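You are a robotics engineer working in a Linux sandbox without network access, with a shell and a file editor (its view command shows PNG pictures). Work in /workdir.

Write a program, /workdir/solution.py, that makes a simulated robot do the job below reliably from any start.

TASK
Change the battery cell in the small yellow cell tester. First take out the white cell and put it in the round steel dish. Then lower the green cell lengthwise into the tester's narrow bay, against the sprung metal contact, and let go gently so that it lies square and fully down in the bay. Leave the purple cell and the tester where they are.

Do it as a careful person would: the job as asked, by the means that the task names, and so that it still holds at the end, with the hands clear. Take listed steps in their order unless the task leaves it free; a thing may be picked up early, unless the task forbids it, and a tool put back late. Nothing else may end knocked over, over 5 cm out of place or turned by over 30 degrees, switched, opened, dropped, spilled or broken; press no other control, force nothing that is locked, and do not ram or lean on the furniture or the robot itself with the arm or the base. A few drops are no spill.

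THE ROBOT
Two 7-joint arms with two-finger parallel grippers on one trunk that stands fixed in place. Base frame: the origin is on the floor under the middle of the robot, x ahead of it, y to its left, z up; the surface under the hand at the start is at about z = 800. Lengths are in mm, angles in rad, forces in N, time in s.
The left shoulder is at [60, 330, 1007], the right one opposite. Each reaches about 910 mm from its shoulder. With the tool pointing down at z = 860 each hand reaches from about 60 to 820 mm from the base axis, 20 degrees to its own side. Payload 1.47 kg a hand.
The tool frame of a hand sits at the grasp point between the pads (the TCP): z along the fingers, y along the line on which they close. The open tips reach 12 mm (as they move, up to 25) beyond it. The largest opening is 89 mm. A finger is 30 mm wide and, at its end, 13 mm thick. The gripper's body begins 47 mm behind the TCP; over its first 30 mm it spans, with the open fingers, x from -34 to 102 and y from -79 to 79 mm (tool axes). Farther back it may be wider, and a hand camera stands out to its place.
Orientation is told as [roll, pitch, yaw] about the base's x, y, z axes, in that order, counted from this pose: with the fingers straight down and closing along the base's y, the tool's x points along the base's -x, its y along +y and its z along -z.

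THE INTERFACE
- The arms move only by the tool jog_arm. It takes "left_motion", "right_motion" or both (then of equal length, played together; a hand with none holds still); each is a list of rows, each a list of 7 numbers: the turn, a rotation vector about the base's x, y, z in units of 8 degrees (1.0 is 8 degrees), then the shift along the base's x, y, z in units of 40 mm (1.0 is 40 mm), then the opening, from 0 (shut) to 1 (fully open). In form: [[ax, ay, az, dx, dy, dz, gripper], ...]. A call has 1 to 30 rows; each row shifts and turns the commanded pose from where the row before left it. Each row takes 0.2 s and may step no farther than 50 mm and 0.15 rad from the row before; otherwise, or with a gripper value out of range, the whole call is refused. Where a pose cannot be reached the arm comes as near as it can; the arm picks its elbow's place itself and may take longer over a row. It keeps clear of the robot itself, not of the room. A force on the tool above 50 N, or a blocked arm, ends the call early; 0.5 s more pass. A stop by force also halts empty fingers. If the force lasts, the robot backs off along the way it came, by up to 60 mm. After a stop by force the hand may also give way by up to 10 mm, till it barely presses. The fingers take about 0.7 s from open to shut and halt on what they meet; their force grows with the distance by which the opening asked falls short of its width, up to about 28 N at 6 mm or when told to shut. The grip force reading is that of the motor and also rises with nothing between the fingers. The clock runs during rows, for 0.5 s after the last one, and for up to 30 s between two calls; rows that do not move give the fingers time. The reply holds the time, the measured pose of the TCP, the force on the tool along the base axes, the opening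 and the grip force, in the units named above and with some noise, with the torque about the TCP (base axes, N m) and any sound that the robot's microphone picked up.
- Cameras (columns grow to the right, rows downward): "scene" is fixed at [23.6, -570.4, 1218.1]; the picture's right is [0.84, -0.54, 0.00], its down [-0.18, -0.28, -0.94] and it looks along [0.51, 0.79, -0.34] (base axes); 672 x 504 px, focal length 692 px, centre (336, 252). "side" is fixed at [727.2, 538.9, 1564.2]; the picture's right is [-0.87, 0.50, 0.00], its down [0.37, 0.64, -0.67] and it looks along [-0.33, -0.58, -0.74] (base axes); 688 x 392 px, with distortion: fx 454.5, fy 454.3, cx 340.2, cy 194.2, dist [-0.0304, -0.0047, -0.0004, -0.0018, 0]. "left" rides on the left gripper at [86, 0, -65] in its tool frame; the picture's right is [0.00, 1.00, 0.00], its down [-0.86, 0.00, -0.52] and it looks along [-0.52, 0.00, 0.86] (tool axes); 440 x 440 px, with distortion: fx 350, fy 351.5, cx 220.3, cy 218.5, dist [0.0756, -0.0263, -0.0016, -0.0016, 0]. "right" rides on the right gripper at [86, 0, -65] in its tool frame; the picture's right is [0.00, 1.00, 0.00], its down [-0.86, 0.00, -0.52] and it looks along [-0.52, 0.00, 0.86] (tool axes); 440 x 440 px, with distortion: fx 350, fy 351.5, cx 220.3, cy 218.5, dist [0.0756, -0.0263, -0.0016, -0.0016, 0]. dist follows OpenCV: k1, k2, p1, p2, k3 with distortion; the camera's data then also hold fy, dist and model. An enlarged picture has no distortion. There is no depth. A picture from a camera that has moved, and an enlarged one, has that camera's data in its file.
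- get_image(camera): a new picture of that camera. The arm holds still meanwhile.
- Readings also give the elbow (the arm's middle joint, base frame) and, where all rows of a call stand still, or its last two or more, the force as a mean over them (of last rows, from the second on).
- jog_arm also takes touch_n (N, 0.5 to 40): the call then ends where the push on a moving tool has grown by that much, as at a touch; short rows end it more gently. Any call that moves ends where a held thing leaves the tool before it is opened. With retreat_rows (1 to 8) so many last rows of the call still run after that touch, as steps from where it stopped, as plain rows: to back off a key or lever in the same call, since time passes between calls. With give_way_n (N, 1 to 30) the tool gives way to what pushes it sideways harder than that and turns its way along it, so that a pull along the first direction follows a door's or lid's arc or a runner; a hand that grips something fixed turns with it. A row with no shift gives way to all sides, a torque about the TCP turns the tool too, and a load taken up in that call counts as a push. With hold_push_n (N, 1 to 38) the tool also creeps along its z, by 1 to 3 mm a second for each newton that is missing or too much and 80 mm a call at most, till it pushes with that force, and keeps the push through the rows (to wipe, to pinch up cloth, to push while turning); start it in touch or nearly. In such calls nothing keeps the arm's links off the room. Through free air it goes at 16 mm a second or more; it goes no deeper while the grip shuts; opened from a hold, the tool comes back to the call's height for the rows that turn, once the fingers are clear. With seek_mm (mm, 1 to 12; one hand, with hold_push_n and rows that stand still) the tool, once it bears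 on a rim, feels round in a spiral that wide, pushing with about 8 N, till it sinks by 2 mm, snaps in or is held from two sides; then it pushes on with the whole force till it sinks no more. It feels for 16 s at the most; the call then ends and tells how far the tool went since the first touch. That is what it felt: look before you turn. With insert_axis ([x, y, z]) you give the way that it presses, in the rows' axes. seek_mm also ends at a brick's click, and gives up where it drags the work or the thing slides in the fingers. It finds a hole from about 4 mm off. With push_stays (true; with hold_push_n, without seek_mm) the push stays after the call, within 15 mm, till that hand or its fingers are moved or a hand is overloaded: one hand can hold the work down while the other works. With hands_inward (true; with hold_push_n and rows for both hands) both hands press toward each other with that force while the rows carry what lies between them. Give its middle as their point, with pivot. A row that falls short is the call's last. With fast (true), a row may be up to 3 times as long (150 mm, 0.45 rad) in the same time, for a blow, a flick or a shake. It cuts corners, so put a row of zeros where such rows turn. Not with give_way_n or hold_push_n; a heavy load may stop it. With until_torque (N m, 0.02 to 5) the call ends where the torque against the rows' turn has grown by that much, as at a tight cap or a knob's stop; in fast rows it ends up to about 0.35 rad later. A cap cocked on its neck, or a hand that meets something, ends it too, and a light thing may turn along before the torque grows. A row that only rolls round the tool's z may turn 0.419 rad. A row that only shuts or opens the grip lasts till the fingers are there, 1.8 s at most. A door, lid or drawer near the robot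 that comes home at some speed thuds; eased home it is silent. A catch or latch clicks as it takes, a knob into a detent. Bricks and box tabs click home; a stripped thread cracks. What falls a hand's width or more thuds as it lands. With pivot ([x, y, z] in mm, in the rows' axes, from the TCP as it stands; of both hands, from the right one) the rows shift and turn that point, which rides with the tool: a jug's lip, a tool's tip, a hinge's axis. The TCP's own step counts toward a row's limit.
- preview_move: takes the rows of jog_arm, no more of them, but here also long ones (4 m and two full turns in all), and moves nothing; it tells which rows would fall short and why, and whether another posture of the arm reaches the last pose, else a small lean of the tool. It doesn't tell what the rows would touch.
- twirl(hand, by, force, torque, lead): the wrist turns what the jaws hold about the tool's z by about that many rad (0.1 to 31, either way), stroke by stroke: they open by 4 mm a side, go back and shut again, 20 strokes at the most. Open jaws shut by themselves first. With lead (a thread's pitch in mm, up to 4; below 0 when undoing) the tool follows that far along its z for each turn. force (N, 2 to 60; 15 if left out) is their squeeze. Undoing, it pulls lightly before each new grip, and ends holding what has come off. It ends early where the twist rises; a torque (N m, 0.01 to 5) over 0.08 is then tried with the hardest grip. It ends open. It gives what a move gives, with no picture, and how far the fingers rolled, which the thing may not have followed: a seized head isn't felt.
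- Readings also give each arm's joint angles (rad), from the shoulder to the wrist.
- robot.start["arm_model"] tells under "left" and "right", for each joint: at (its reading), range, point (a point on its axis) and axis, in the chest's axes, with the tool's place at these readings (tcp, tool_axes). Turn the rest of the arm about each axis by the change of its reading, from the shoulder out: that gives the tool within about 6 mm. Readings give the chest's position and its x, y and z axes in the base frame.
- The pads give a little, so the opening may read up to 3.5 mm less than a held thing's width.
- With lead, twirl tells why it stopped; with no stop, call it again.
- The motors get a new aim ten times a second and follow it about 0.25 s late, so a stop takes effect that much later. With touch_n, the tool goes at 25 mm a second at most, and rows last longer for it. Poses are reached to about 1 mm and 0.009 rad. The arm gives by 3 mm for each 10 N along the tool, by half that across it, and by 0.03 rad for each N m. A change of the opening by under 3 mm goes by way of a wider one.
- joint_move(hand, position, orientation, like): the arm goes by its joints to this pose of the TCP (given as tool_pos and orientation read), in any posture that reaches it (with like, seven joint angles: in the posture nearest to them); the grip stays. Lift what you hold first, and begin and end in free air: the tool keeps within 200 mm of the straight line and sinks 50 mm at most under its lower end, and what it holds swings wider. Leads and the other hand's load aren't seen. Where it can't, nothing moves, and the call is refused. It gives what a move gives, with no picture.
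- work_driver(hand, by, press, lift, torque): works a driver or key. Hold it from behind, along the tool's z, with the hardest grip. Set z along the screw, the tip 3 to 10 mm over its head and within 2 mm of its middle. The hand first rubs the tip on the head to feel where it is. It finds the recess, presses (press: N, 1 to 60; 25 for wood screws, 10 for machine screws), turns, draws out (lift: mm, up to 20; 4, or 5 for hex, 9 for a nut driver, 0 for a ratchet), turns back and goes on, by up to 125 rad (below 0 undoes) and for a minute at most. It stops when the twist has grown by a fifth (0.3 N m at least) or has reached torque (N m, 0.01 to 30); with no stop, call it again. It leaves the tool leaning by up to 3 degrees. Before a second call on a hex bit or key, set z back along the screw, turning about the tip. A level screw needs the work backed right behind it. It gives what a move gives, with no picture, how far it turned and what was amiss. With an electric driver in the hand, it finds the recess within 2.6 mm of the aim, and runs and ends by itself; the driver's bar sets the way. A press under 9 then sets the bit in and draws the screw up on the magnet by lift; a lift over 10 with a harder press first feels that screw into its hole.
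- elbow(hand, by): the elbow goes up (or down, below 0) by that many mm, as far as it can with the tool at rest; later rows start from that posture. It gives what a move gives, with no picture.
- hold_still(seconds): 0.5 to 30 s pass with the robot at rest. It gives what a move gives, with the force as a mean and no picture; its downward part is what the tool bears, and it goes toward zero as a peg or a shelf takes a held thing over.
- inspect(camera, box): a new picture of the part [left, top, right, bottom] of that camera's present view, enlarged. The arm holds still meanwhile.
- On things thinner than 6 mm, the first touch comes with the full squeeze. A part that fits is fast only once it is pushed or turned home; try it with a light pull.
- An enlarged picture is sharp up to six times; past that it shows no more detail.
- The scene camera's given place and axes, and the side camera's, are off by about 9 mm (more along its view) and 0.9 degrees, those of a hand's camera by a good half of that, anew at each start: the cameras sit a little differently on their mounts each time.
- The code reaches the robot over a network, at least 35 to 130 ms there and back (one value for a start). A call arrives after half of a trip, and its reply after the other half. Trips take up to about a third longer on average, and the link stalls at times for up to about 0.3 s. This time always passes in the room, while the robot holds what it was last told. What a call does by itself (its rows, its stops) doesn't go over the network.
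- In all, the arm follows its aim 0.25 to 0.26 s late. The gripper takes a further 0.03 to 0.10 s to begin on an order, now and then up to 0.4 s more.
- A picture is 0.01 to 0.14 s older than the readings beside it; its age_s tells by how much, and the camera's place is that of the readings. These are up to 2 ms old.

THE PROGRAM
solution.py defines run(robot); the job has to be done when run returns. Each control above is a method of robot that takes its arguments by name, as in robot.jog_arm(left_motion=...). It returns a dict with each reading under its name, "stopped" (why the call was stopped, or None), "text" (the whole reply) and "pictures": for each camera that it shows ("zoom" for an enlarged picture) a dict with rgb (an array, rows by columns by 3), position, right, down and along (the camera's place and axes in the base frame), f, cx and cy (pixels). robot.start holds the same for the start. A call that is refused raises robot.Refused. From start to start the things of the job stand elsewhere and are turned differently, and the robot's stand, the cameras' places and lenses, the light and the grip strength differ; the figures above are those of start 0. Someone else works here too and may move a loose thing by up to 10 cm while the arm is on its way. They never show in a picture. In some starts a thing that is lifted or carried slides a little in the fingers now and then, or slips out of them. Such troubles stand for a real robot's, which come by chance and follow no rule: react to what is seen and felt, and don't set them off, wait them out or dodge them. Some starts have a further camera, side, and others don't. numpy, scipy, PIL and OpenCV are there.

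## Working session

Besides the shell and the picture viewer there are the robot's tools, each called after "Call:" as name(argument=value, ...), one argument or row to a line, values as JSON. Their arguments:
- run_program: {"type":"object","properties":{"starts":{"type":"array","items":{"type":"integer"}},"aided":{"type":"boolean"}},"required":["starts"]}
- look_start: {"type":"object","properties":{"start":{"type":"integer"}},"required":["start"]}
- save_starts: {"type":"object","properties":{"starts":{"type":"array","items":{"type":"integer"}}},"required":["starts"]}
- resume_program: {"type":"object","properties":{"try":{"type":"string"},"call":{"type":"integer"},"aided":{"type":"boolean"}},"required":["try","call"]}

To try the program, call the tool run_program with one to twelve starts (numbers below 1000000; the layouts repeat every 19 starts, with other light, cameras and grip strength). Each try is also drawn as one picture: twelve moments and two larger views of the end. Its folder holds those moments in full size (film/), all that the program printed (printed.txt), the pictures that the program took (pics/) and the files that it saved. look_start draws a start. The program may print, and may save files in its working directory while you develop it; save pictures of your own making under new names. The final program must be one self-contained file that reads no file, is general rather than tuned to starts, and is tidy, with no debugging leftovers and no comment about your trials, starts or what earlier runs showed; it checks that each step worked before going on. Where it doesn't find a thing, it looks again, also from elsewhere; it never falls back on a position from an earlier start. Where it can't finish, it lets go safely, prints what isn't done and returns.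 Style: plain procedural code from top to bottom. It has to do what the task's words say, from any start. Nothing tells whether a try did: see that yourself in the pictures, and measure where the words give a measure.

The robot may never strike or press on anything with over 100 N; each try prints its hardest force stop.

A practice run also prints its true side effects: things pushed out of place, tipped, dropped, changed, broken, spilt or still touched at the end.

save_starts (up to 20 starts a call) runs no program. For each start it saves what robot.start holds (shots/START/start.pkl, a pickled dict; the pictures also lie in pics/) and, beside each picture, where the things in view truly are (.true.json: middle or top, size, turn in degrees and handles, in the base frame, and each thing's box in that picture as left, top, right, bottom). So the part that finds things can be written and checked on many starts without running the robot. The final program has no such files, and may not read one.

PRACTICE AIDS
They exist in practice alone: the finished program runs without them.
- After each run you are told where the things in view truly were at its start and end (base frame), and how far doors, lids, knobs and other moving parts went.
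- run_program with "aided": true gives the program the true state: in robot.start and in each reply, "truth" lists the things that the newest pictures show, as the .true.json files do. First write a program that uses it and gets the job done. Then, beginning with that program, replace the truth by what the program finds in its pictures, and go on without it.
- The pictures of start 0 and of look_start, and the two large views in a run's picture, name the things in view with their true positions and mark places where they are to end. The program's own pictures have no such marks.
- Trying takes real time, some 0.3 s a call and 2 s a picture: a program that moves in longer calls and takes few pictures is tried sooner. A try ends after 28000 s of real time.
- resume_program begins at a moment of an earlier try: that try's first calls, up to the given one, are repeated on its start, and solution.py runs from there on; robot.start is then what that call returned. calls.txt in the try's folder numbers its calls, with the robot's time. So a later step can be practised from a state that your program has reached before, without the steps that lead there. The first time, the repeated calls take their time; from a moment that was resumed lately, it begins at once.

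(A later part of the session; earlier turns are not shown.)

View /workdir/pics/t.png

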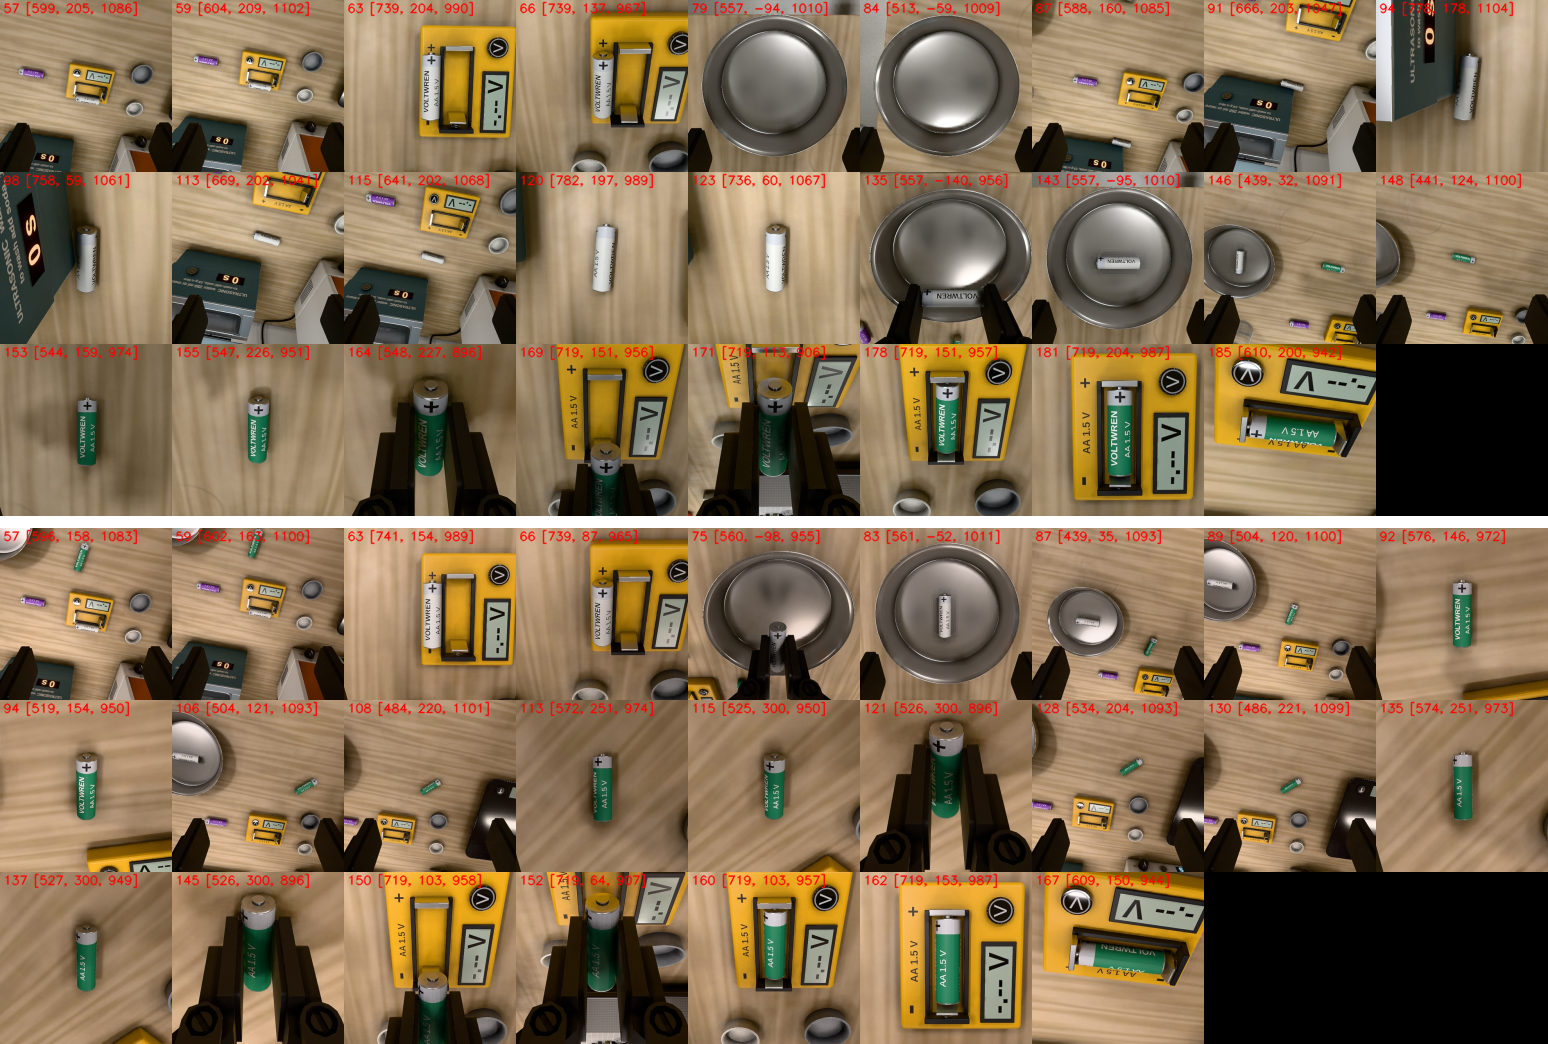

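Call:
run_program(
  starts=[152,153,154,155,156,157,158,159,160,161],
)

```text
start 152: the program ran to its end; ended at 244 s after 116 calls; force stops 0; side effects: none; picture: runs/042_start152/film.png
truly, at the start (base frame, mm): white battery cell middle [689.0, 171.0, 823.0], turned -90.0 degrees; dish top [360.0, -51.0, 814.0], turned 128.0 degrees; green battery cell middle [570.0, 121.0, 807.0], turned -24.0 degrees; tester bay top [669.0, 171.0, 816.0], turned -90.0 degrees; steel parts dish middle [360.0, -51.0, 821.0], turned 128.0 degrees; kitchen scale tare button middle [514.0, 385.0, 819.0], slid to -0.0 (shut 0.0, open 2.0); grey resin ball cup middle [620.0, 270.0, 806.0], turned -90.0 degrees; cell tester key middle [638.0, 142.0, 818.0], slid to -0.0 (shut 0.0, open 2.0); sprung contact middle [669.0, 195.0, 824.0], slid to -0.0 (shut 0.0, open 5.0); cell tester middle [660.0, 170.0, 814.0], turned -90.0 degrees; kitchen scale middle [600.0, 440.0, 809.0], turned -90.0 degrees; white resin ball cup middle [700.0, 280.0, 806.0], turned -90.0 degrees; purple battery cell middle [659.0, 50.0, 807.0], turned -90.0 degrees; lab beaker middle [710.0, -95.0, 847.0], turned -90.0 degrees
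truly, at the end (base frame, mm): white battery cell middle [361.0, -50.0, 821.0], turned -90.0 degrees; dish top [360.0, -51.0, 814.0], turned 128.0 degrees; green battery cell middle [670.0, 170.0, 823.0], turned -90.0 degrees; tester bay top [670.0, 171.0, 816.0], turned -90.0 degrees; steel parts dish middle [360.0, -51.0, 821.0], turned 128.0 degrees; cell tester key middle [639.0, 142.0, 818.0], slid to -0.0 (shut 0.0, open 2.0); purple battery cell middle [659.0, 50.0, 807.0], turned -90.0 degrees; cell tester middle [661.0, 170.0, 814.0], turned -90.0 degrees; sprung contact middle [670.0, 197.0, 824.0], slid to 2.4 (shut 0.0, open 5.0); lab beaker middle [710.0, -95.0, 847.0], turned -90.0 degrees; grey resin ball cup middle [620.0, 270.0, 806.0], turned -90.0 degrees; ultrasonic bath start key middle [818.0, 40.0, 867.0], slid to -0.0 (shut 0.0, open 2.0); white resin ball cup middle [700.0, 280.0, 806.0], turned -90.0 degrees; kitchen scale tare button middle [514.0, 385.0, 819.0], slid to -0.0 (shut 0.0, open 2.0)
truly, parts that move: kitchen scale tare button slides from 0 (shut) to 2 (open) mm: -0 at the start, -0 to -0 on the way, -0 at the end; cell tester key slides from 0 (shut) to 2 (open) mm: -0 at the start, -0 to -0 on the way, -0 at the end; sprung contact slides from 0 (shut) to 5 (open) mm: -0 at the start, -0 to 2.5 on the way, 2.4 at the end; ultrasonic bath start key slides from 0 (shut) to 2 (open) mm: -0 at the start, -0 to -0 on the way, -0 at the end; curing time dial turns from 0 (shut) to 180 (open) degrees: 0 at the start, 0 to 0 on the way, 0 at the end; curing box start key slides from 0 (shut) to 2 (open) mm: -0 at the start, -0 to -0 on the way, -0 at the end; curing box lid turns from 0 (shut) to 100 (open) degrees: -0 at the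 start, -0 to -0 on the way, -0 at the end; ultrasonic bath lid turns from 0 (shut) to 105 (open) degrees: 105 at the start, 105 to 105 on the way, 105 at the end
Done: the white cell is in the dish and the green cell is seated in the bay.

start 153: the program ran to its end; ended at 254 s after 118 calls; force stops 0; side effects: none; picture: runs/042_start153/film.png
truly, at the start (base frame, mm): white battery cell middle [739.0, 221.0, 823.0], turned -90.0 degrees; dish top [507.0, -52.0, 814.0], turned -111.0 degrees; green battery cell middle [627.0, 165.0, 807.0], turned 17.0 degrees; tester bay top [719.0, 221.0, 816.0], turned -90.0 degrees; steel parts dish middle [507.0, -52.0, 821.0], turned -111.0 degrees; kitchen scale tare button middle [564.0, 435.0, 819.0], slid to -0.0 (shut 0.0, open 2.0); lab beaker middle [760.0, -45.0, 847.0], turned -90.0 degrees; purple battery cell middle [709.0, 100.0, 807.0], turned -90.0 degrees; grey resin ball cup middle [670.0, 320.0, 806.0], turned -90.0 degrees; cell tester key middle [688.0, 192.0, 818.0], slid to -0.0 (shut 0.0, open 2.0); sprung contact middle [719.0, 245.0, 824.0], slid to -0.0 (shut 0.0, open 5.0); cell tester middle [710.0, 220.0, 814.0], turned -90.0 degrees
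truly, at the end (base frame, mm): white battery cell middle [507.0, -53.0, 821.0], turned -90.0 degrees; dish top [507.0, -52.0, 814.0], turned -111.0 degrees; green battery cell middle [719.0, 220.0, 823.0], turned -90.0 degrees; tester bay top [719.0, 221.0, 816.0], turned -90.0 degrees; steel parts dish middle [507.0, -52.0, 821.0], turned -111.0 degrees; purple battery cell middle [709.0, 100.0, 807.0], turned -90.0 degrees; cell tester key middle [688.0, 192.0, 818.0], slid to -0.0 (shut 0.0, open 2.0); lab beaker middle [760.0, -45.0, 847.0], turned -90.0 degrees; cell tester middle [710.0, 220.0, 814.0], turned -90.0 degrees; sprung contact middle [719.0, 247.0, 824.0], slid to 2.4 (shut 0.0, open 5.0); grey resin ball cup middle [670.0, 320.0, 806.0], turned -90.0 degrees; ultrasonic bath start key middle [868.0, 90.0, 867.0], slid to -0.0 (shut 0.0, open 2.0)
truly, parts that move: kitchen scale tare button slides from 0 (shut) to 2 (open) mm: -0 at the start, -0 to -0 on the way, -0 at the end; cell tester key slides from 0 (shut) to 2 (open) mm: -0 at the start, -0 to -0 on the way, -0 at the end; sprung contact slides from 0 (shut) to 5 (open) mm: -0 at the start, -0 to 2.5 on the way, 2.4 at the end; ultrasonic bath start key slides from 0 (shut) to 2 (open) mm: -0 at the start, -0 to -0 on the way, -0 at the end; curing time dial turns from 0 (shut) to 180 (open) degrees: 0 at the start, 0 to 0 on the way, 0 at the end; curing box start key slides from 0 (shut) to 2 (open) mm: -0 at the start, -0 to -0 on the way, -0 at the end; curing box lid turns from 0 (shut) to 100 (open) degrees: -0 at the start, -0 to -0 on the way, -0 at the end; ultrasonic bath lid turns from 0 (shut) to 105 (open) degrees: 105 at the start, 105 to 105 on the way, 105 at the end
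Done: the white cell is in the dish and the green cell is seated in the bay.

start 154: the program ran to its end; ended at 219 s after 108 calls; force stops 0; side effects: none; picture: runs/042_start154/film.png
truly, at the start (base frame, mm): white battery cell middle [739.0, 222.0, 823.0], turned -90.0 degrees; dish top [408.0, 56.0, 814.0], turned -56.0 degrees; green battery cell middle [627.0, 162.0, 807.0], turned 16.0 degrees; tester bay top [719.0, 222.0, 816.0], turned -90.0 degrees; steel parts dish middle [408.0, 56.0, 821.0], turned -56.0 degrees; kitchen scale tare button middle [564.0, 435.0, 819.0], slid to -0.0 (shut 0.0, open 2.0); lab beaker middle [760.0, -45.0, 847.0], turned -90.0 degrees; purple battery cell middle [709.0, 100.0, 807.0], turned -90.0 degrees; cell tester key middle [688.0, 192.0, 818.0], slid to -0.0 (shut 0.0, open 2.0); kitchen scale middle [650.0, 490.0, 809.0], turned -90.0 degrees; grey resin ball cup middle [670.0, 320.0, 806.0], turned -90.0 degrees; cell tester middle [710.0, 220.0, 814.0], turned -90.0 degrees; ultrasonic bath start key middle [868.0, 90.0, 867.0], slid to -0.0 (shut 0.0, open 2.0); sprung contact middle [719.0, 245.0, 824.0], slid to -0.0 (shut 0.0, open 5.0); white resin ball cup middle [750.0, 330.0, 806.0], turned -90.0 degrees
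truly, at the end (base frame, mm): white battery cell middle [409.0, 56.0, 821.0], turned -90.0 degrees; dish top [408.0, 56.0, 814.0], turned -56.0 degrees; green battery cell middle [720.0, 219.0, 823.0], turned -90.0 degrees; tester bay top [720.0, 221.0, 816.0], turned -90.0 degrees; steel parts dish middle [408.0, 56.0, 821.0], turned -56.0 degrees; purple battery cell middle [709.0, 100.0, 807.0], turned -90.0 degrees; cell tester key middle [689.0, 191.0, 818.0], slid to -0.0 (shut 0.0, open 2.0); lab beaker middle [760.0, -45.0, 847.0], turned -90.0 degrees; cell tester middle [711.0, 219.0, 814.0], turned -90.0 degrees; sprung contact middle [720.0, 247.0, 824.0], slid to 2.4 (shut 0.0, open 5.0); grey resin ball cup middle [670.0, 320.0, 806.0], turned -90.0 degrees
truly, parts that move: kitchen scale tare button slides from 0 (shut) to 2 (open) mm: -0 at the start, -0 to -0 on the way, -0 at the end; cell tester key slides from 0 (shut) to 2 (open) mm: -0 at the start, -0 to -0 on the way, -0 at the end; ultrasonic bath start key slides from 0 (shut) to 2 (open) mm: -0 at the start, -0 to -0 on the way, -0 at the end; sprung contact slides from 0 (shut) to 5 (open) mm: -0 at the start, -0 to 2.5 on the way, 2.4 at the end; curing time dial turns from 0 (shut) to 180 (open) degrees: 0 at the start, 0 to 0 on the way, 0 at the end; curing box start key slides from 0 (shut) to 2 (open) mm: -0 at the start, -0 to -0 on the way, -0 at the end; curing box lid turns from 0 (shut) to 100 (open) degrees: -0 at the start, -0 to -0 on the way, -0 at the end
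Done: the white cell is in the dish and the green cell is seated in the bay.

start 155: the program ran to its end; ended at 253 s after 116 calls; force stops 0; side effects: none; picture: runs/042_start155/film.png
truly, at the start (base frame, mm): white battery cell middle [689.0, 171.0, 823.0], turned -90.0 degrees; dish top [482.0, -91.0, 814.0], turned -160.0 degrees; green battery cell middle [478.0, 102.0, 807.0], turned -37.0 degrees; tester bay top [669.0, 171.0, 816.0], turned -90.0 degrees; kitchen scale tare button middle [514.0, 385.0, 819.0], slid to -0.0 (shut 0.0, open 2.0); steel parts dish middle [482.0, -91.0, 821.0], turned -160.0 degrees; kitchen scale middle [600.0, 440.0, 809.0], turned -90.0 degrees; grey resin ball cup middle [620.0, 270.0, 806.0], turned -90.0 degrees; sprung contact middle [669.0, 195.0, 824.0], slid to -0.0 (shut 0.0, open 5.0); cell tester key middle [638.0, 142.0, 818.0], slid to -0.0 (shut 0.0, open 2.0); white resin ball cup middle [700.0, 280.0, 806.0], turned -90.0 degrees; cell tester middle [660.0, 170.0, 814.0], turned -90.0 degrees; lab beaker middle [710.0, -95.0, 847.0], turned -90.0 degrees; purple battery cell middle [659.0, 50.0, 807.0], turned -90.0 degrees; curing time dial middle [772.0, 315.0, 826.0], turned to 0.0 degrees (shut 0.0, open 180.0); curing box start key middle [778.0, 370.0, 825.0], slid to -0.0 (shut 0.0, open 2.0)
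truly, at the end (base frame, mm): white battery cell middle [483.0, -92.0, 821.0], turned -90.0 degrees; dish top [482.0, -91.0, 814.0], turned -160.0 degrees; green battery cell middle [669.0, 170.0, 823.0], turned -90.0 degrees; tester bay top [669.0, 171.0, 816.0], turned -90.0 degrees; steel parts dish middle [482.0, -91.0, 821.0], turned -160.0 degrees; cell tester key middle [638.0, 142.0, 818.0], slid to -0.0 (shut 0.0, open 2.0); purple battery cell middle [659.0, 50.0, 807.0], turned -90.0 degrees; cell tester middle [660.0, 170.0, 814.0], turned -90.0 degrees; sprung contact middle [669.0, 197.0, 824.0], slid to 2.4 (shut 0.0, open 5.0); lab beaker middle [710.0, -95.0, 847.0], turned -90.0 degrees; grey resin ball cup middle [620.0, 270.0, 806.0], turned -90.0 degrees; white resin ball cup middle [700.0, 280.0, 806.0], turned -90.0 degrees; kitchen scale tare button middle [514.0, 385.0, 819.0], slid to -0.0 (shut 0.0, open 2.0)
truly, parts that move: kitchen scale tare button slides from 0 (shut) to 2 (open) mm: -0 at the start, -0 to -0 on the way, -0 at the end; sprung contact slides from 0 (shut) to 5 (open) mm: -0 at the start, -0 to 2.5 on the way, 2.4 at the end; cell tester key slides from 0 (shut) to 2 (open) mm: -0 at the start, -0 to -0 on the way, -0 at the end; curing time dial turns from 0 (shut) to 180 (open) degrees: 0 at the start, 0 to 0 on the way, 0 at the end; curing box start key slides from 0 (shut) to 2 (open) mm: -0 at the start, -0 to -0 on the way, -0 at the end; ultrasonic bath start key slides from 0 (shut) to 2 (open) mm: -0 at the start, -0 to -0 on the way, -0 at the end
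Done: the white cell is in the dish and the green cell is seated in the bay.

start 156: the program ran to its end; ended at 260 s after 115 calls; force stops 0; side effects: none; picture: runs/042_start156/film.png
truly, at the start (base frame, mm): white battery cell middle [689.0, 171.0, 823.0], turned -90.0 degrees; dish top [455.0, -116.0, 814.0], turned -100.0 degrees; green battery cell middle [565.0, 81.0, 807.0], turned 142.0 degrees; tester bay top [669.0, 171.0, 816.0], turned -90.0 degrees; steel parts dish middle [455.0, -116.0, 821.0], turned -100.0 degrees; kitchen scale tare button middle [514.0, 385.0, 819.0], slid to -0.0 (shut 0.0, open 2.0); grey resin ball cup middle [620.0, 270.0, 806.0], turned -90.0 degrees; kitchen scale middle [600.0, 440.0, 809.0], turned -90.0 degrees; cell tester key middle [638.0, 142.0, 818.0], slid to -0.0 (shut 0.0, open 2.0); sprung contact middle [669.0, 195.0, 824.0], slid to -0.0 (shut 0.0, open 5.0); lab beaker middle [710.0, -95.0, 847.0], turned -90.0 degrees; cell tester middle [660.0, 170.0, 814.0], turned -90.0 degrees; purple battery cell middle [659.0, 50.0, 807.0], turned -90.0 degrees; white resin ball cup middle [700.0, 280.0, 806.0], turned -90.0 degrees
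truly, at the end (base frame, mm): white battery cell middle [457.0, -117.0, 821.0], turned -90.0 degrees; dish top [455.0, -116.0, 814.0], turned -100.0 degrees; green battery cell middle [670.0, 170.0, 823.0], turned -90.0 degrees; tester bay top [670.0, 172.0, 816.0], turned -90.0 degrees; steel parts dish middle [455.0, -116.0, 821.0], turned -100.0 degrees; cell tester key middle [639.0, 142.0, 818.0], slid to -0.0 (shut 0.0, open 2.0); purple battery cell middle [659.0, 50.0, 807.0], turned -90.0 degrees; cell tester middle [661.0, 170.0, 814.0], turned -90.0 degrees; sprung contact middle [670.0, 198.0, 824.0], slid to 2.4 (shut 0.0, open 5.0); lab beaker middle [710.0, -95.0, 847.0], turned -90.0 degrees; grey resin ball cup middle [620.0, 270.0, 806.0], turned -90.0 degrees; ultrasonic bath start key middle [818.0, 40.0, 867.0], slid to -0.0 (shut 0.0, open 2.0); white resin ball cup middle [700.0, 280.0, 806.0], turned -90.0 degrees; kitchen scale tare button middle [514.0, 385.0, 819.0], slid to -0.0 (shut 0.0, open 2.0)
truly, parts that move: kitchen scale tare button slides from 0 (shut) to 2 (open) mm: -0 at the start, -0 to -0 on the way, -0 at the end; cell tester key slides from 0 (shut) to 2 (open) mm: -0 at the start, -0 to -0 on the way, -0 at the end; sprung contact slides from 0 (shut) to 5 (open) mm: -0 at the start, -0 to 2.5 on the way, 2.4 at the end; ultrasonic bath start key slides from 0 (shut) to 2 (open) mm: -0 at the start, -0 to -0 on the way, -0 at the end; curing time dial turns from 0 (shut) to 180 (open) degrees: 0 at the start, 0 to 0 on the way, 0 at the end; curing box start key slides from 0 (shut) to 2 (open) mm: -0 at the start, -0 to -0 on the way, -0 at the end; curing box lid turns from 0 (shut) to 100 (open) degrees: -0 at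 the start, -0 to -0 on the way, -0 at the end; ultrasonic bath lid turns from 0 (shut) to 105 (open) degrees: 105 at the start, 105 to 105 on the way, 105 at the end
Done: the white cell is in the dish and the green cell is seated in the bay.

start 157: the program ran to its end; ended at 218 s after 109 calls; force stops 0; side effects: none; picture: runs/042_start157/film.png
truly, at the start (base frame, mm): white battery cell middle [689.0, 172.0, 823.0], turned -90.0 degrees; dish top [338.0, -69.0, 814.0], turned 84.0 degrees; green battery cell middle [552.0, 133.0, 807.0], turned -72.0 degrees; tester bay top [669.0, 172.0, 816.0], turned -90.0 degrees; steel parts dish middle [338.0, -69.0, 821.0], turned 84.0 degrees; kitchen scale tare button middle [514.0, 385.0, 819.0], slid to -0.0 (shut 0.0, open 2.0); lab beaker middle [710.0, -95.0, 847.0], turned -90.0 degrees; grey resin ball cup middle [620.0, 270.0, 806.0], turned -90.0 degrees; cell tester key middle [638.0, 142.0, 818.0], slid to -0.0 (shut 0.0, open 2.0); sprung contact middle [669.0, 195.0, 824.0], slid to -0.0 (shut 0.0, open 5.0); purple battery cell middle [659.0, 50.0, 807.0], turned -90.0 degrees; cell tester middle [660.0, 170.0, 814.0], turned -90.0 degrees; kitchen scale middle [600.0, 440.0, 809.0], turned -90.0 degrees; white resin ball cup middle [700.0, 280.0, 806.0], turned -90.0 degrees
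truly, at the end (base frame, mm): white battery cell middle [338.0, -69.0, 821.0], turned -90.0 degrees; dish top [338.0, -69.0, 814.0], turned 84.0 degrees; green battery cell middle [670.0, 170.0, 823.0], turned -90.0 degrees; tester bay top [669.0, 171.0, 816.0], turned -90.0 degrees; cell tester key middle [638.0, 142.0, 818.0], slid to -0.0 (shut 0.0, open 2.0); purple battery cell middle [659.0, 50.0, 807.0], turned -90.0 degrees; steel parts dish middle [338.0, -69.0, 821.0], turned 84.0 degrees; cell tester middle [660.0, 170.0, 814.0], turned -90.0 degrees; sprung contact middle [669.0, 198.0, 824.0], slid to 2.4 (shut 0.0, open 5.0); lab beaker middle [710.0, -95.0, 847.0], turned -90.0 degrees; grey resin ball cup middle [620.0, 270.0, 806.0], turned -90.0 degrees; ultrasonic bath start key middle [818.0, 40.0, 867.0], slid to -0.0 (shut 0.0, open 2.0); white resin ball cup middle [700.0, 280.0, 806.0], turned -90.0 degrees; kitchen scale tare button middle [514.0, 385.0, 819.0], slid to -0.0 (shut 0.0, open 2.0)
truly, parts that move: kitchen scale tare button slides from 0 (shut) to 2 (open) mm: -0 at the start, -0 to -0 on the way, -0 at the end; cell tester key slides from 0 (shut) to 2 (open) mm: -0 at the start, -0 to -0 on the way, -0 at the end; sprung contact slides from 0 (shut) to 5 (open) mm: -0 at the start, -0 to 2.5 on the way, 2.4 at the end; ultrasonic bath start key slides from 0 (shut) to 2 (open) mm: -0 at the start, -0 to -0 on the way, -0 at the end; curing time dial turns from 0 (shut) to 180 (open) degrees: 0 at the start, 0 to 0 on the way, 0 at the end; curing box start key slides from 0 (shut) to 2 (open) mm: -0 at the start, -0 to -0 on the way, -0 at the end
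Done: the white cell is in the dish and the green cell is seated in the bay.

start 158: the program ran to its end; ended at 258 s after 122 calls; force stops 0; side effects: none; picture: runs/042_start158/film.png
truly, at the start (base frame, mm): white battery cell middle [739.0, 221.0, 823.0], turned -90.0 degrees; dish top [528.0, -62.0, 814.0], turned -26.0 degrees; green battery cell middle [629.0, 185.0, 807.0], turned -170.0 degrees; tester bay top [719.0, 221.0, 816.0], turned -90.0 degrees; steel parts dish middle [528.0, -62.0, 821.0], turned -26.0 degrees; kitchen scale tare button middle [564.0, 435.0, 819.0], slid to -0.0 (shut 0.0, open 2.0); grey resin ball cup middle [670.0, 320.0, 806.0], turned -90.0 degrees; lab beaker middle [760.0, -45.0, 847.0], turned -90.0 degrees; purple battery cell middle [709.0, 100.0, 807.0], turned -90.0 degrees; cell tester key middle [688.0, 192.0, 818.0], slid to -0.0 (shut 0.0, open 2.0)
truly, at the end (base frame, mm): white battery cell middle [527.0, -63.0, 821.0], turned -90.0 degrees; dish top [528.0, -62.0, 814.0], turned -26.0 degrees; green battery cell middle [719.0, 220.0, 823.0], turned -90.0 degrees; tester bay top [719.0, 221.0, 816.0], turned -90.0 degrees; steel parts dish middle [528.0, -62.0, 821.0], turned -26.0 degrees; purple battery cell middle [709.0, 100.0, 807.0], turned -90.0 degrees; cell tester key middle [688.0, 192.0, 818.0], slid to -0.0 (shut 0.0, open 2.0); lab beaker middle [760.0, -45.0, 847.0], turned -90.0 degrees; cell tester middle [710.0, 220.0, 814.0], turned -90.0 degrees; sprung contact middle [719.0, 248.0, 824.0], slid to 2.4 (shut 0.0, open 5.0); grey resin ball cup middle [670.0, 320.0, 806.0], turned -90.0 degrees; ultrasonic bath start key middle [868.0, 90.0,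 867.0], slid to -0.0 (shut 0.0, open 2.0)
truly, parts that move: kitchen scale tare button slides from 0 (shut) to 2 (open) mm: -0 at the start, -0 to -0 on the way, -0 at the end; cell tester key slides from 0 (shut) to 2 (open) mm: -0 at the start, -0 to -0 on the way, -0 at the end; sprung contact slides from 0 (shut) to 5 (open) mm: -0 at the start, -0 to 2.5 on the way, 2.4 at the end; ultrasonic bath start key slides from 0 (shut) to 2 (open) mm: -0 at the start, -0 to -0 on the way, -0 at the end; curing time dial turns from 0 (shut) to 180 (open) degrees: 0 at the start, 0 to 0 on the way, 0 at the end; curing box start key slides from 0 (shut) to 2 (open) mm: -0 at the start, -0 to -0 on the way, -0 at the end
Done: the white cell is in the dish and the green cell is seated in the bay.

start 159: the program ran to its end; ended at 206 s after 103 calls; force stops 0; side effects: none; picture: runs/042_start159/film.png
truly, at the start (base frame, mm): white battery cell middle [689.0, 171.0, 823.0], turned -90.0 degrees; dish top [499.0, -102.0, 814.0], turned -44.0 degrees; green battery cell middle [569.0, 109.0, 807.0], turned -31.0 degrees; tester bay top [669.0, 171.0, 816.0], turned -90.0 degrees; kitchen scale tare button middle [514.0, 385.0, 819.0], slid to -0.0 (shut 0.0, open 2.0); steel parts dish middle [499.0, -102.0, 821.0], turned -44.0 degrees; kitchen scale middle [600.0, 440.0, 809.0], turned -90.0 degrees; grey resin ball cup middle [620.0, 270.0, 806.0], turned -90.0 degrees; sprung contact middle [669.0, 195.0, 824.0], slid to -0.0 (shut 0.0, open 5.0); cell tester key middle [638.0, 142.0, 818.0], slid to -0.0 (shut 0.0, open 2.0); white resin ball cup middle [700.0, 280.0, 806.0], turned -90.0 degrees; cell tester middle [660.0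, 170.0, 814.0], turned -90.0 degrees; purple battery cell middle [659.0, 50.0, 807.0], turned -90.0 degrees; lab beaker middle [710.0, -95.0, 847.0], turned -90.0 degrees; curing time dial middle [772.0, 315.0, 826.0], turned to 0.0 degrees (shut 0.0, open 180.0); curing box start key middle [778.0, 370.0, 825.0], slid to -0.0 (shut 0.0, open 2.0)
truly, at the end (base frame, mm): white battery cell middle [498.0, -103.0, 821.0], turned -90.0 degrees; dish top [499.0, -102.0, 814.0], turned -44.0 degrees; green battery cell middle [668.0, 170.0, 823.0], turned -90.0 degrees; tester bay top [670.0, 172.0, 816.0], turned -90.0 degrees; steel parts dish middle [499.0, -102.0, 821.0], turned -44.0 degrees; cell tester key middle [639.0, 142.0, 818.0], slid to -0.0 (shut 0.0, open 2.0); purple battery cell middle [659.0, 50.0, 807.0], turned -90.0 degrees; cell tester middle [661.0, 170.0, 814.0], turned -90.0 degrees; sprung contact middle [669.0, 198.0, 824.0], slid to 2.4 (shut 0.0, open 5.0); lab beaker middle [710.0, -95.0, 847.0], turned -90.0 degrees; grey resin ball cup middle [620.0, 270.0, 806.0], turned -90.0 degrees; white resin ball cup middle [700.0, 280.0, 806.0], turned -90.0 degrees; kitchen scale tare button middle [514.0, 385.0, 819.0], slid to -0.0 (shut 0.0, open 2.0)
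truly, parts that move: kitchen scale tare button slides from 0 (shut) to 2 (open) mm: -0 at the start, -0 to -0 on the way, -0 at the end; sprung contact slides from 0 (shut) to 5 (open) mm: -0 at the start, -0 to 2.5 on the way, 2.4 at the end; cell tester key slides from 0 (shut) to 2 (open) mm: -0 at the start, -0 to -0 on the way, -0 at the end; curing time dial turns from 0 (shut) to 180 (open) degrees: 0 at the start, 0 to 0 on the way, 0 at the end; curing box start key slides from 0 (shut) to 2 (open) mm: -0 at the start, -0 to -0 on the way, -0 at the end; ultrasonic bath start key slides from 0 (shut) to 2 (open) mm: -0 at the start, -0 to -0 on the way, -0 at the end; curing box lid turns from 0 (shut) to 100 (open) degrees: -0 at the start, -0 to -0 on the way, -0 at the end
Done: the white cell is in the dish and the green cell is seated in the bay.

start 160: the program ran to its end; ended at 293 s after 138 calls; force stops 0; side effects: none; picture: runs/042_start160/film.png
truly, at the start (base frame, mm): white battery cell middle [689.0, 172.0, 823.0], turned -90.0 degrees; dish top [379.0, 20.0, 814.0], turned -21.0 degrees; green battery cell middle [555.0, 79.0, 807.0], turned 8.0 degrees; tester bay top [669.0, 172.0, 816.0], turned -90.0 degrees; steel parts dish middle [379.0, 20.0, 821.0], turned -21.0 degrees; kitchen scale tare button middle [514.0, 385.0, 819.0], slid to -0.0 (shut 0.0, open 2.0); grey resin ball cup middle [620.0, 270.0, 806.0], turned -90.0 degrees; kitchen scale middle [600.0, 440.0, 809.0], turned -90.0 degrees; sprung contact middle [669.0, 195.0, 824.0], slid to -0.0 (shut 0.0, open 5.0); cell tester key middle [638.0, 142.0, 818.0], slid to -0.0 (shut 0.0, open 2.0); lab beaker middle [710.0, -95.0, 847.0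], turned -90.0 degrees; cell tester middle [660.0, 170.0, 814.0], turned -90.0 degrees; purple battery cell middle [659.0, 50.0, 807.0], turned -90.0 degrees; white resin ball cup middle [700.0, 280.0, 806.0], turned -90.0 degrees
truly, at the end (base frame, mm): white battery cell middle [377.0, 20.0, 821.0], turned -90.0 degrees; dish top [379.0, 20.0, 814.0], turned -21.0 degrees; green battery cell middle [669.0, 170.0, 823.0], turned -90.0 degrees; tester bay top [669.0, 172.0, 816.0], turned -90.0 degrees; steel parts dish middle [379.0, 20.0, 821.0], turned -21.0 degrees; cell tester key middle [638.0, 142.0, 818.0], slid to -0.0 (shut 0.0, open 2.0); purple battery cell middle [659.0, 50.0, 807.0], turned -90.0 degrees; cell tester middle [660.0, 170.0, 814.0], turned -90.0 degrees; sprung contact middle [669.0, 198.0, 824.0], slid to 2.3 (shut 0.0, open 5.0); lab beaker middle [710.0, -95.0, 847.0], turned -90.0 degrees; grey resin ball cup middle [620.0, 270.0, 806.0], turned -90.0 degrees; ultrasonic bath start key middle [818.0, 40.0, 867.0], slid to -0.0 (shut 0.0, open 2.0); white resin ball cup middle [700.0, 280.0, 806.0], turned -90.0 degrees; kitchen scale tare button middle [514.0, 385.0, 819.0], slid to -0.0 (shut 0.0, open 2.0)
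truly, parts that move: kitchen scale tare button slides from 0 (shut) to 2 (open) mm: -0 at the start, -0 to -0 on the way, -0 at the end; sprung contact slides from 0 (shut) to 5 (open) mm: -0 at the start, -0 to 2.5 on the way, 2.3 at the end; cell tester key slides from 0 (shut) to 2 (open) mm: -0 at the start, -0 to -0 on the way, -0 at the end; ultrasonic bath start key slides from 0 (shut) to 2 (open) mm: -0 at the start, -0 to -0 on the way, -0 at the end; curing time dial turns from 0 (shut) to 180 (open) degrees: 0 at the start, 0 to 0 on the way, 0 at the end; curing box start key slides from 0 (shut) to 2 (open) mm: -0 at the start, -0 to -0 on the way, -0 at the end; curing box lid turns from 0 (shut) to 100 (open) degrees: -0 at the start, -0 to -0 on the way, -0 at the end; ultrasonic bath lid turns from 0 (shut) to 105 (open) degrees: 105 at the start, 105 to 105 on the way, 105 at the end
Done: the white cell is in the dish and the green cell is seated in the bay.

start 161: the program ran to its end; ended at 250 s after 114 calls; force stops 0; side effects: none; picture: runs/042_start161/film.png
truly, at the start (base frame, mm): white battery cell middle [689.0, 121.0, 823.0], turned -90.0 degrees; dish top [439.0, -63.0, 814.0], turned -162.0 degrees; green battery cell middle [581.0, 37.0, 807.0], turned 152.0 degrees; tester bay top [669.0, 121.0, 816.0], turned -90.0 degrees; steel parts dish middle [439.0, -63.0, 821.0], turned -162.0 degrees; kitchen scale tare button middle [514.0, 335.0, 819.0], slid to -0.0 (shut 0.0, open 2.0); grey resin ball cup middle [620.0, 220.0, 806.0], turned -90.0 degrees; lab beaker middle [710.0, -145.0, 847.0], turned -90.0 degrees; purple battery cell middle [659.0, 0.0, 807.0], turned -90.0 degrees; cell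 tester key middle [638.0, 92.0, 818.0], slid to -0.0 (shut 0.0, open 2.0); sprung contact middle [669.0, 145.0, 824.0], slid to -0.0 (shut 0.0, open 5.0); kitchen scale middle [600.0, 390.0, 809.0], turned -90.0 degrees; cell tester middle [660.0, 120.0, 814.0], turned -90.0 degrees
truly, at the end (base frame, mm): white battery cell middle [439.0, -64.0, 821.0], turned -90.0 degrees; dish top [439.0, -63.0, 814.0], turned -162.0 degrees; green battery cell middle [670.0, 121.0, 823.0], turned -90.0 degrees; tester bay top [669.0, 123.0, 816.0], turned -90.0 degrees; steel parts dish middle [439.0, -63.0, 821.0], turned -162.0 degrees; cell tester key middle [638.0, 93.0, 818.0], slid to -0.0 (shut 0.0, open 2.0); purple battery cell middle [659.0, 0.0, 807.0], turned -90.0 degrees; cell tester middle [660.0, 121.0, 814.0], turned -90.0 degrees; sprung contact middle [669.0, 149.0, 824.0], slid to 2.4 (shut 0.0, open 5.0); grey resin ball cup middle [620.0, 220.0, 806.0], turned -90.0 degrees; lab beaker middle [710.0, -145.0, 847.0], turned -90.0 degrees; kitchen scale tare button middle [514.0, 335.0, 819.0], slid to -0.0 (shut 0.0, open 2.0); white resin ball cup middle [700.0, 230.0, 806.0], turned -90.0 degrees; ultrasonic bath start key middle [818.0, -10.0, 867.0], slid to -0.0 (shut 0.0, open 2.0); curing time dial middle [772.0, 265.0, 826.0], turned to 0.0 degrees (shut 0.0, open 180.0)
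truly, parts that move: kitchen scale tare button slides from 0 (shut) to 2 (open) mm: -0 at the start, -0 to -0 on the way, -0 at the end; cell tester key slides from 0 (shut) to 2 (open) mm: -0 at the start, -0 to -0 on the way, -0 at the end; sprung contact slides from 0 (shut) to 5 (open) mm: -0 at the start, -0 to 2.5 on the way, 2.4 at the end; ultrasonic bath start key slides from 0 (shut) to 2 (open) mm: -0 at the start, -0 to -0 on the way, -0 at the end; curing time dial turns from 0 (shut) to 180 (open) degrees: 0 at the start, 0 to 0 on the way, 0 at the end; curing box start key slides from 0 (shut) to 2 (open) mm: -0 at the start, -0 to -0 on the way, -0 at the end; curing box lid turns from 0 (shut) to 100 (open) degrees: -0 at the start, -0 to -0 on the way, -0 at the end; ultrasonic bath lid turns from 0 (shut) to 105 (open) degrees: 105 at the start, 105 to 105 on the way, 105 at the end
Done: the white cell is in the dish and the green cell is seated in the bay.
```

```bash
cd /workdir && python - <<'E'
import glob,json,cv2,numpy as np
out=[]
for run in sorted(glob.glob('runs/04[012]_*')):
    fs=sorted(glob.glob(run+'/pics/*_zoom.png'))
    for f in fs[-2:]:
        im=cv2.resize(cv2.imread(f),(190,190),interpolation=cv2.INTER_AREA)
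        cv2.putText(im,run.split('start')[1],(3,14),0,.5,(0,0,255),1,cv2.LINE_AA); out.append(im)
cols=8
while len(out)%cols: out.append(np.zeros_like(out[0]))
cv2.imwrite('pics/ends.png',np.vstack([np.hstack(out[i:i+cols]) for i in range(0,len(out),cols)]))
rows=[]
for run in ['042_start152','042_start153','042_start155','042_start156','042_start158','042_start160','042_start161','040_start1117','040_start1061']:
    fs=sorted(glob.glob(f'runs/{run}/pics/*_zoom.png'))[13:]
    ims=[]
    for f in fs:
        im=cv2.resize(cv2.imread(f),(118,118),interpolation=cv2.INTER_AREA)
        cv2.putText(im,run.split('start')[1]+':'+f.split('/')[-1][:3],(2,11),0,.38,(0,0,255),1,cv2.LINE_AA); ims.append(im)
    while len(ims)%14: ims.append(np.zeros_like(ims[0]))
    rows.append(np.vstack([np.hstack(ims[i:i+14]) for i in range(0,len(ims),14)]))
cv2.imwrite('pics/l1.png',np.vstack(rows[:5])); cv2.imwrite('pics/l2.png',np.vstack(rows[5:]))
E
```

```text
(no output)
```

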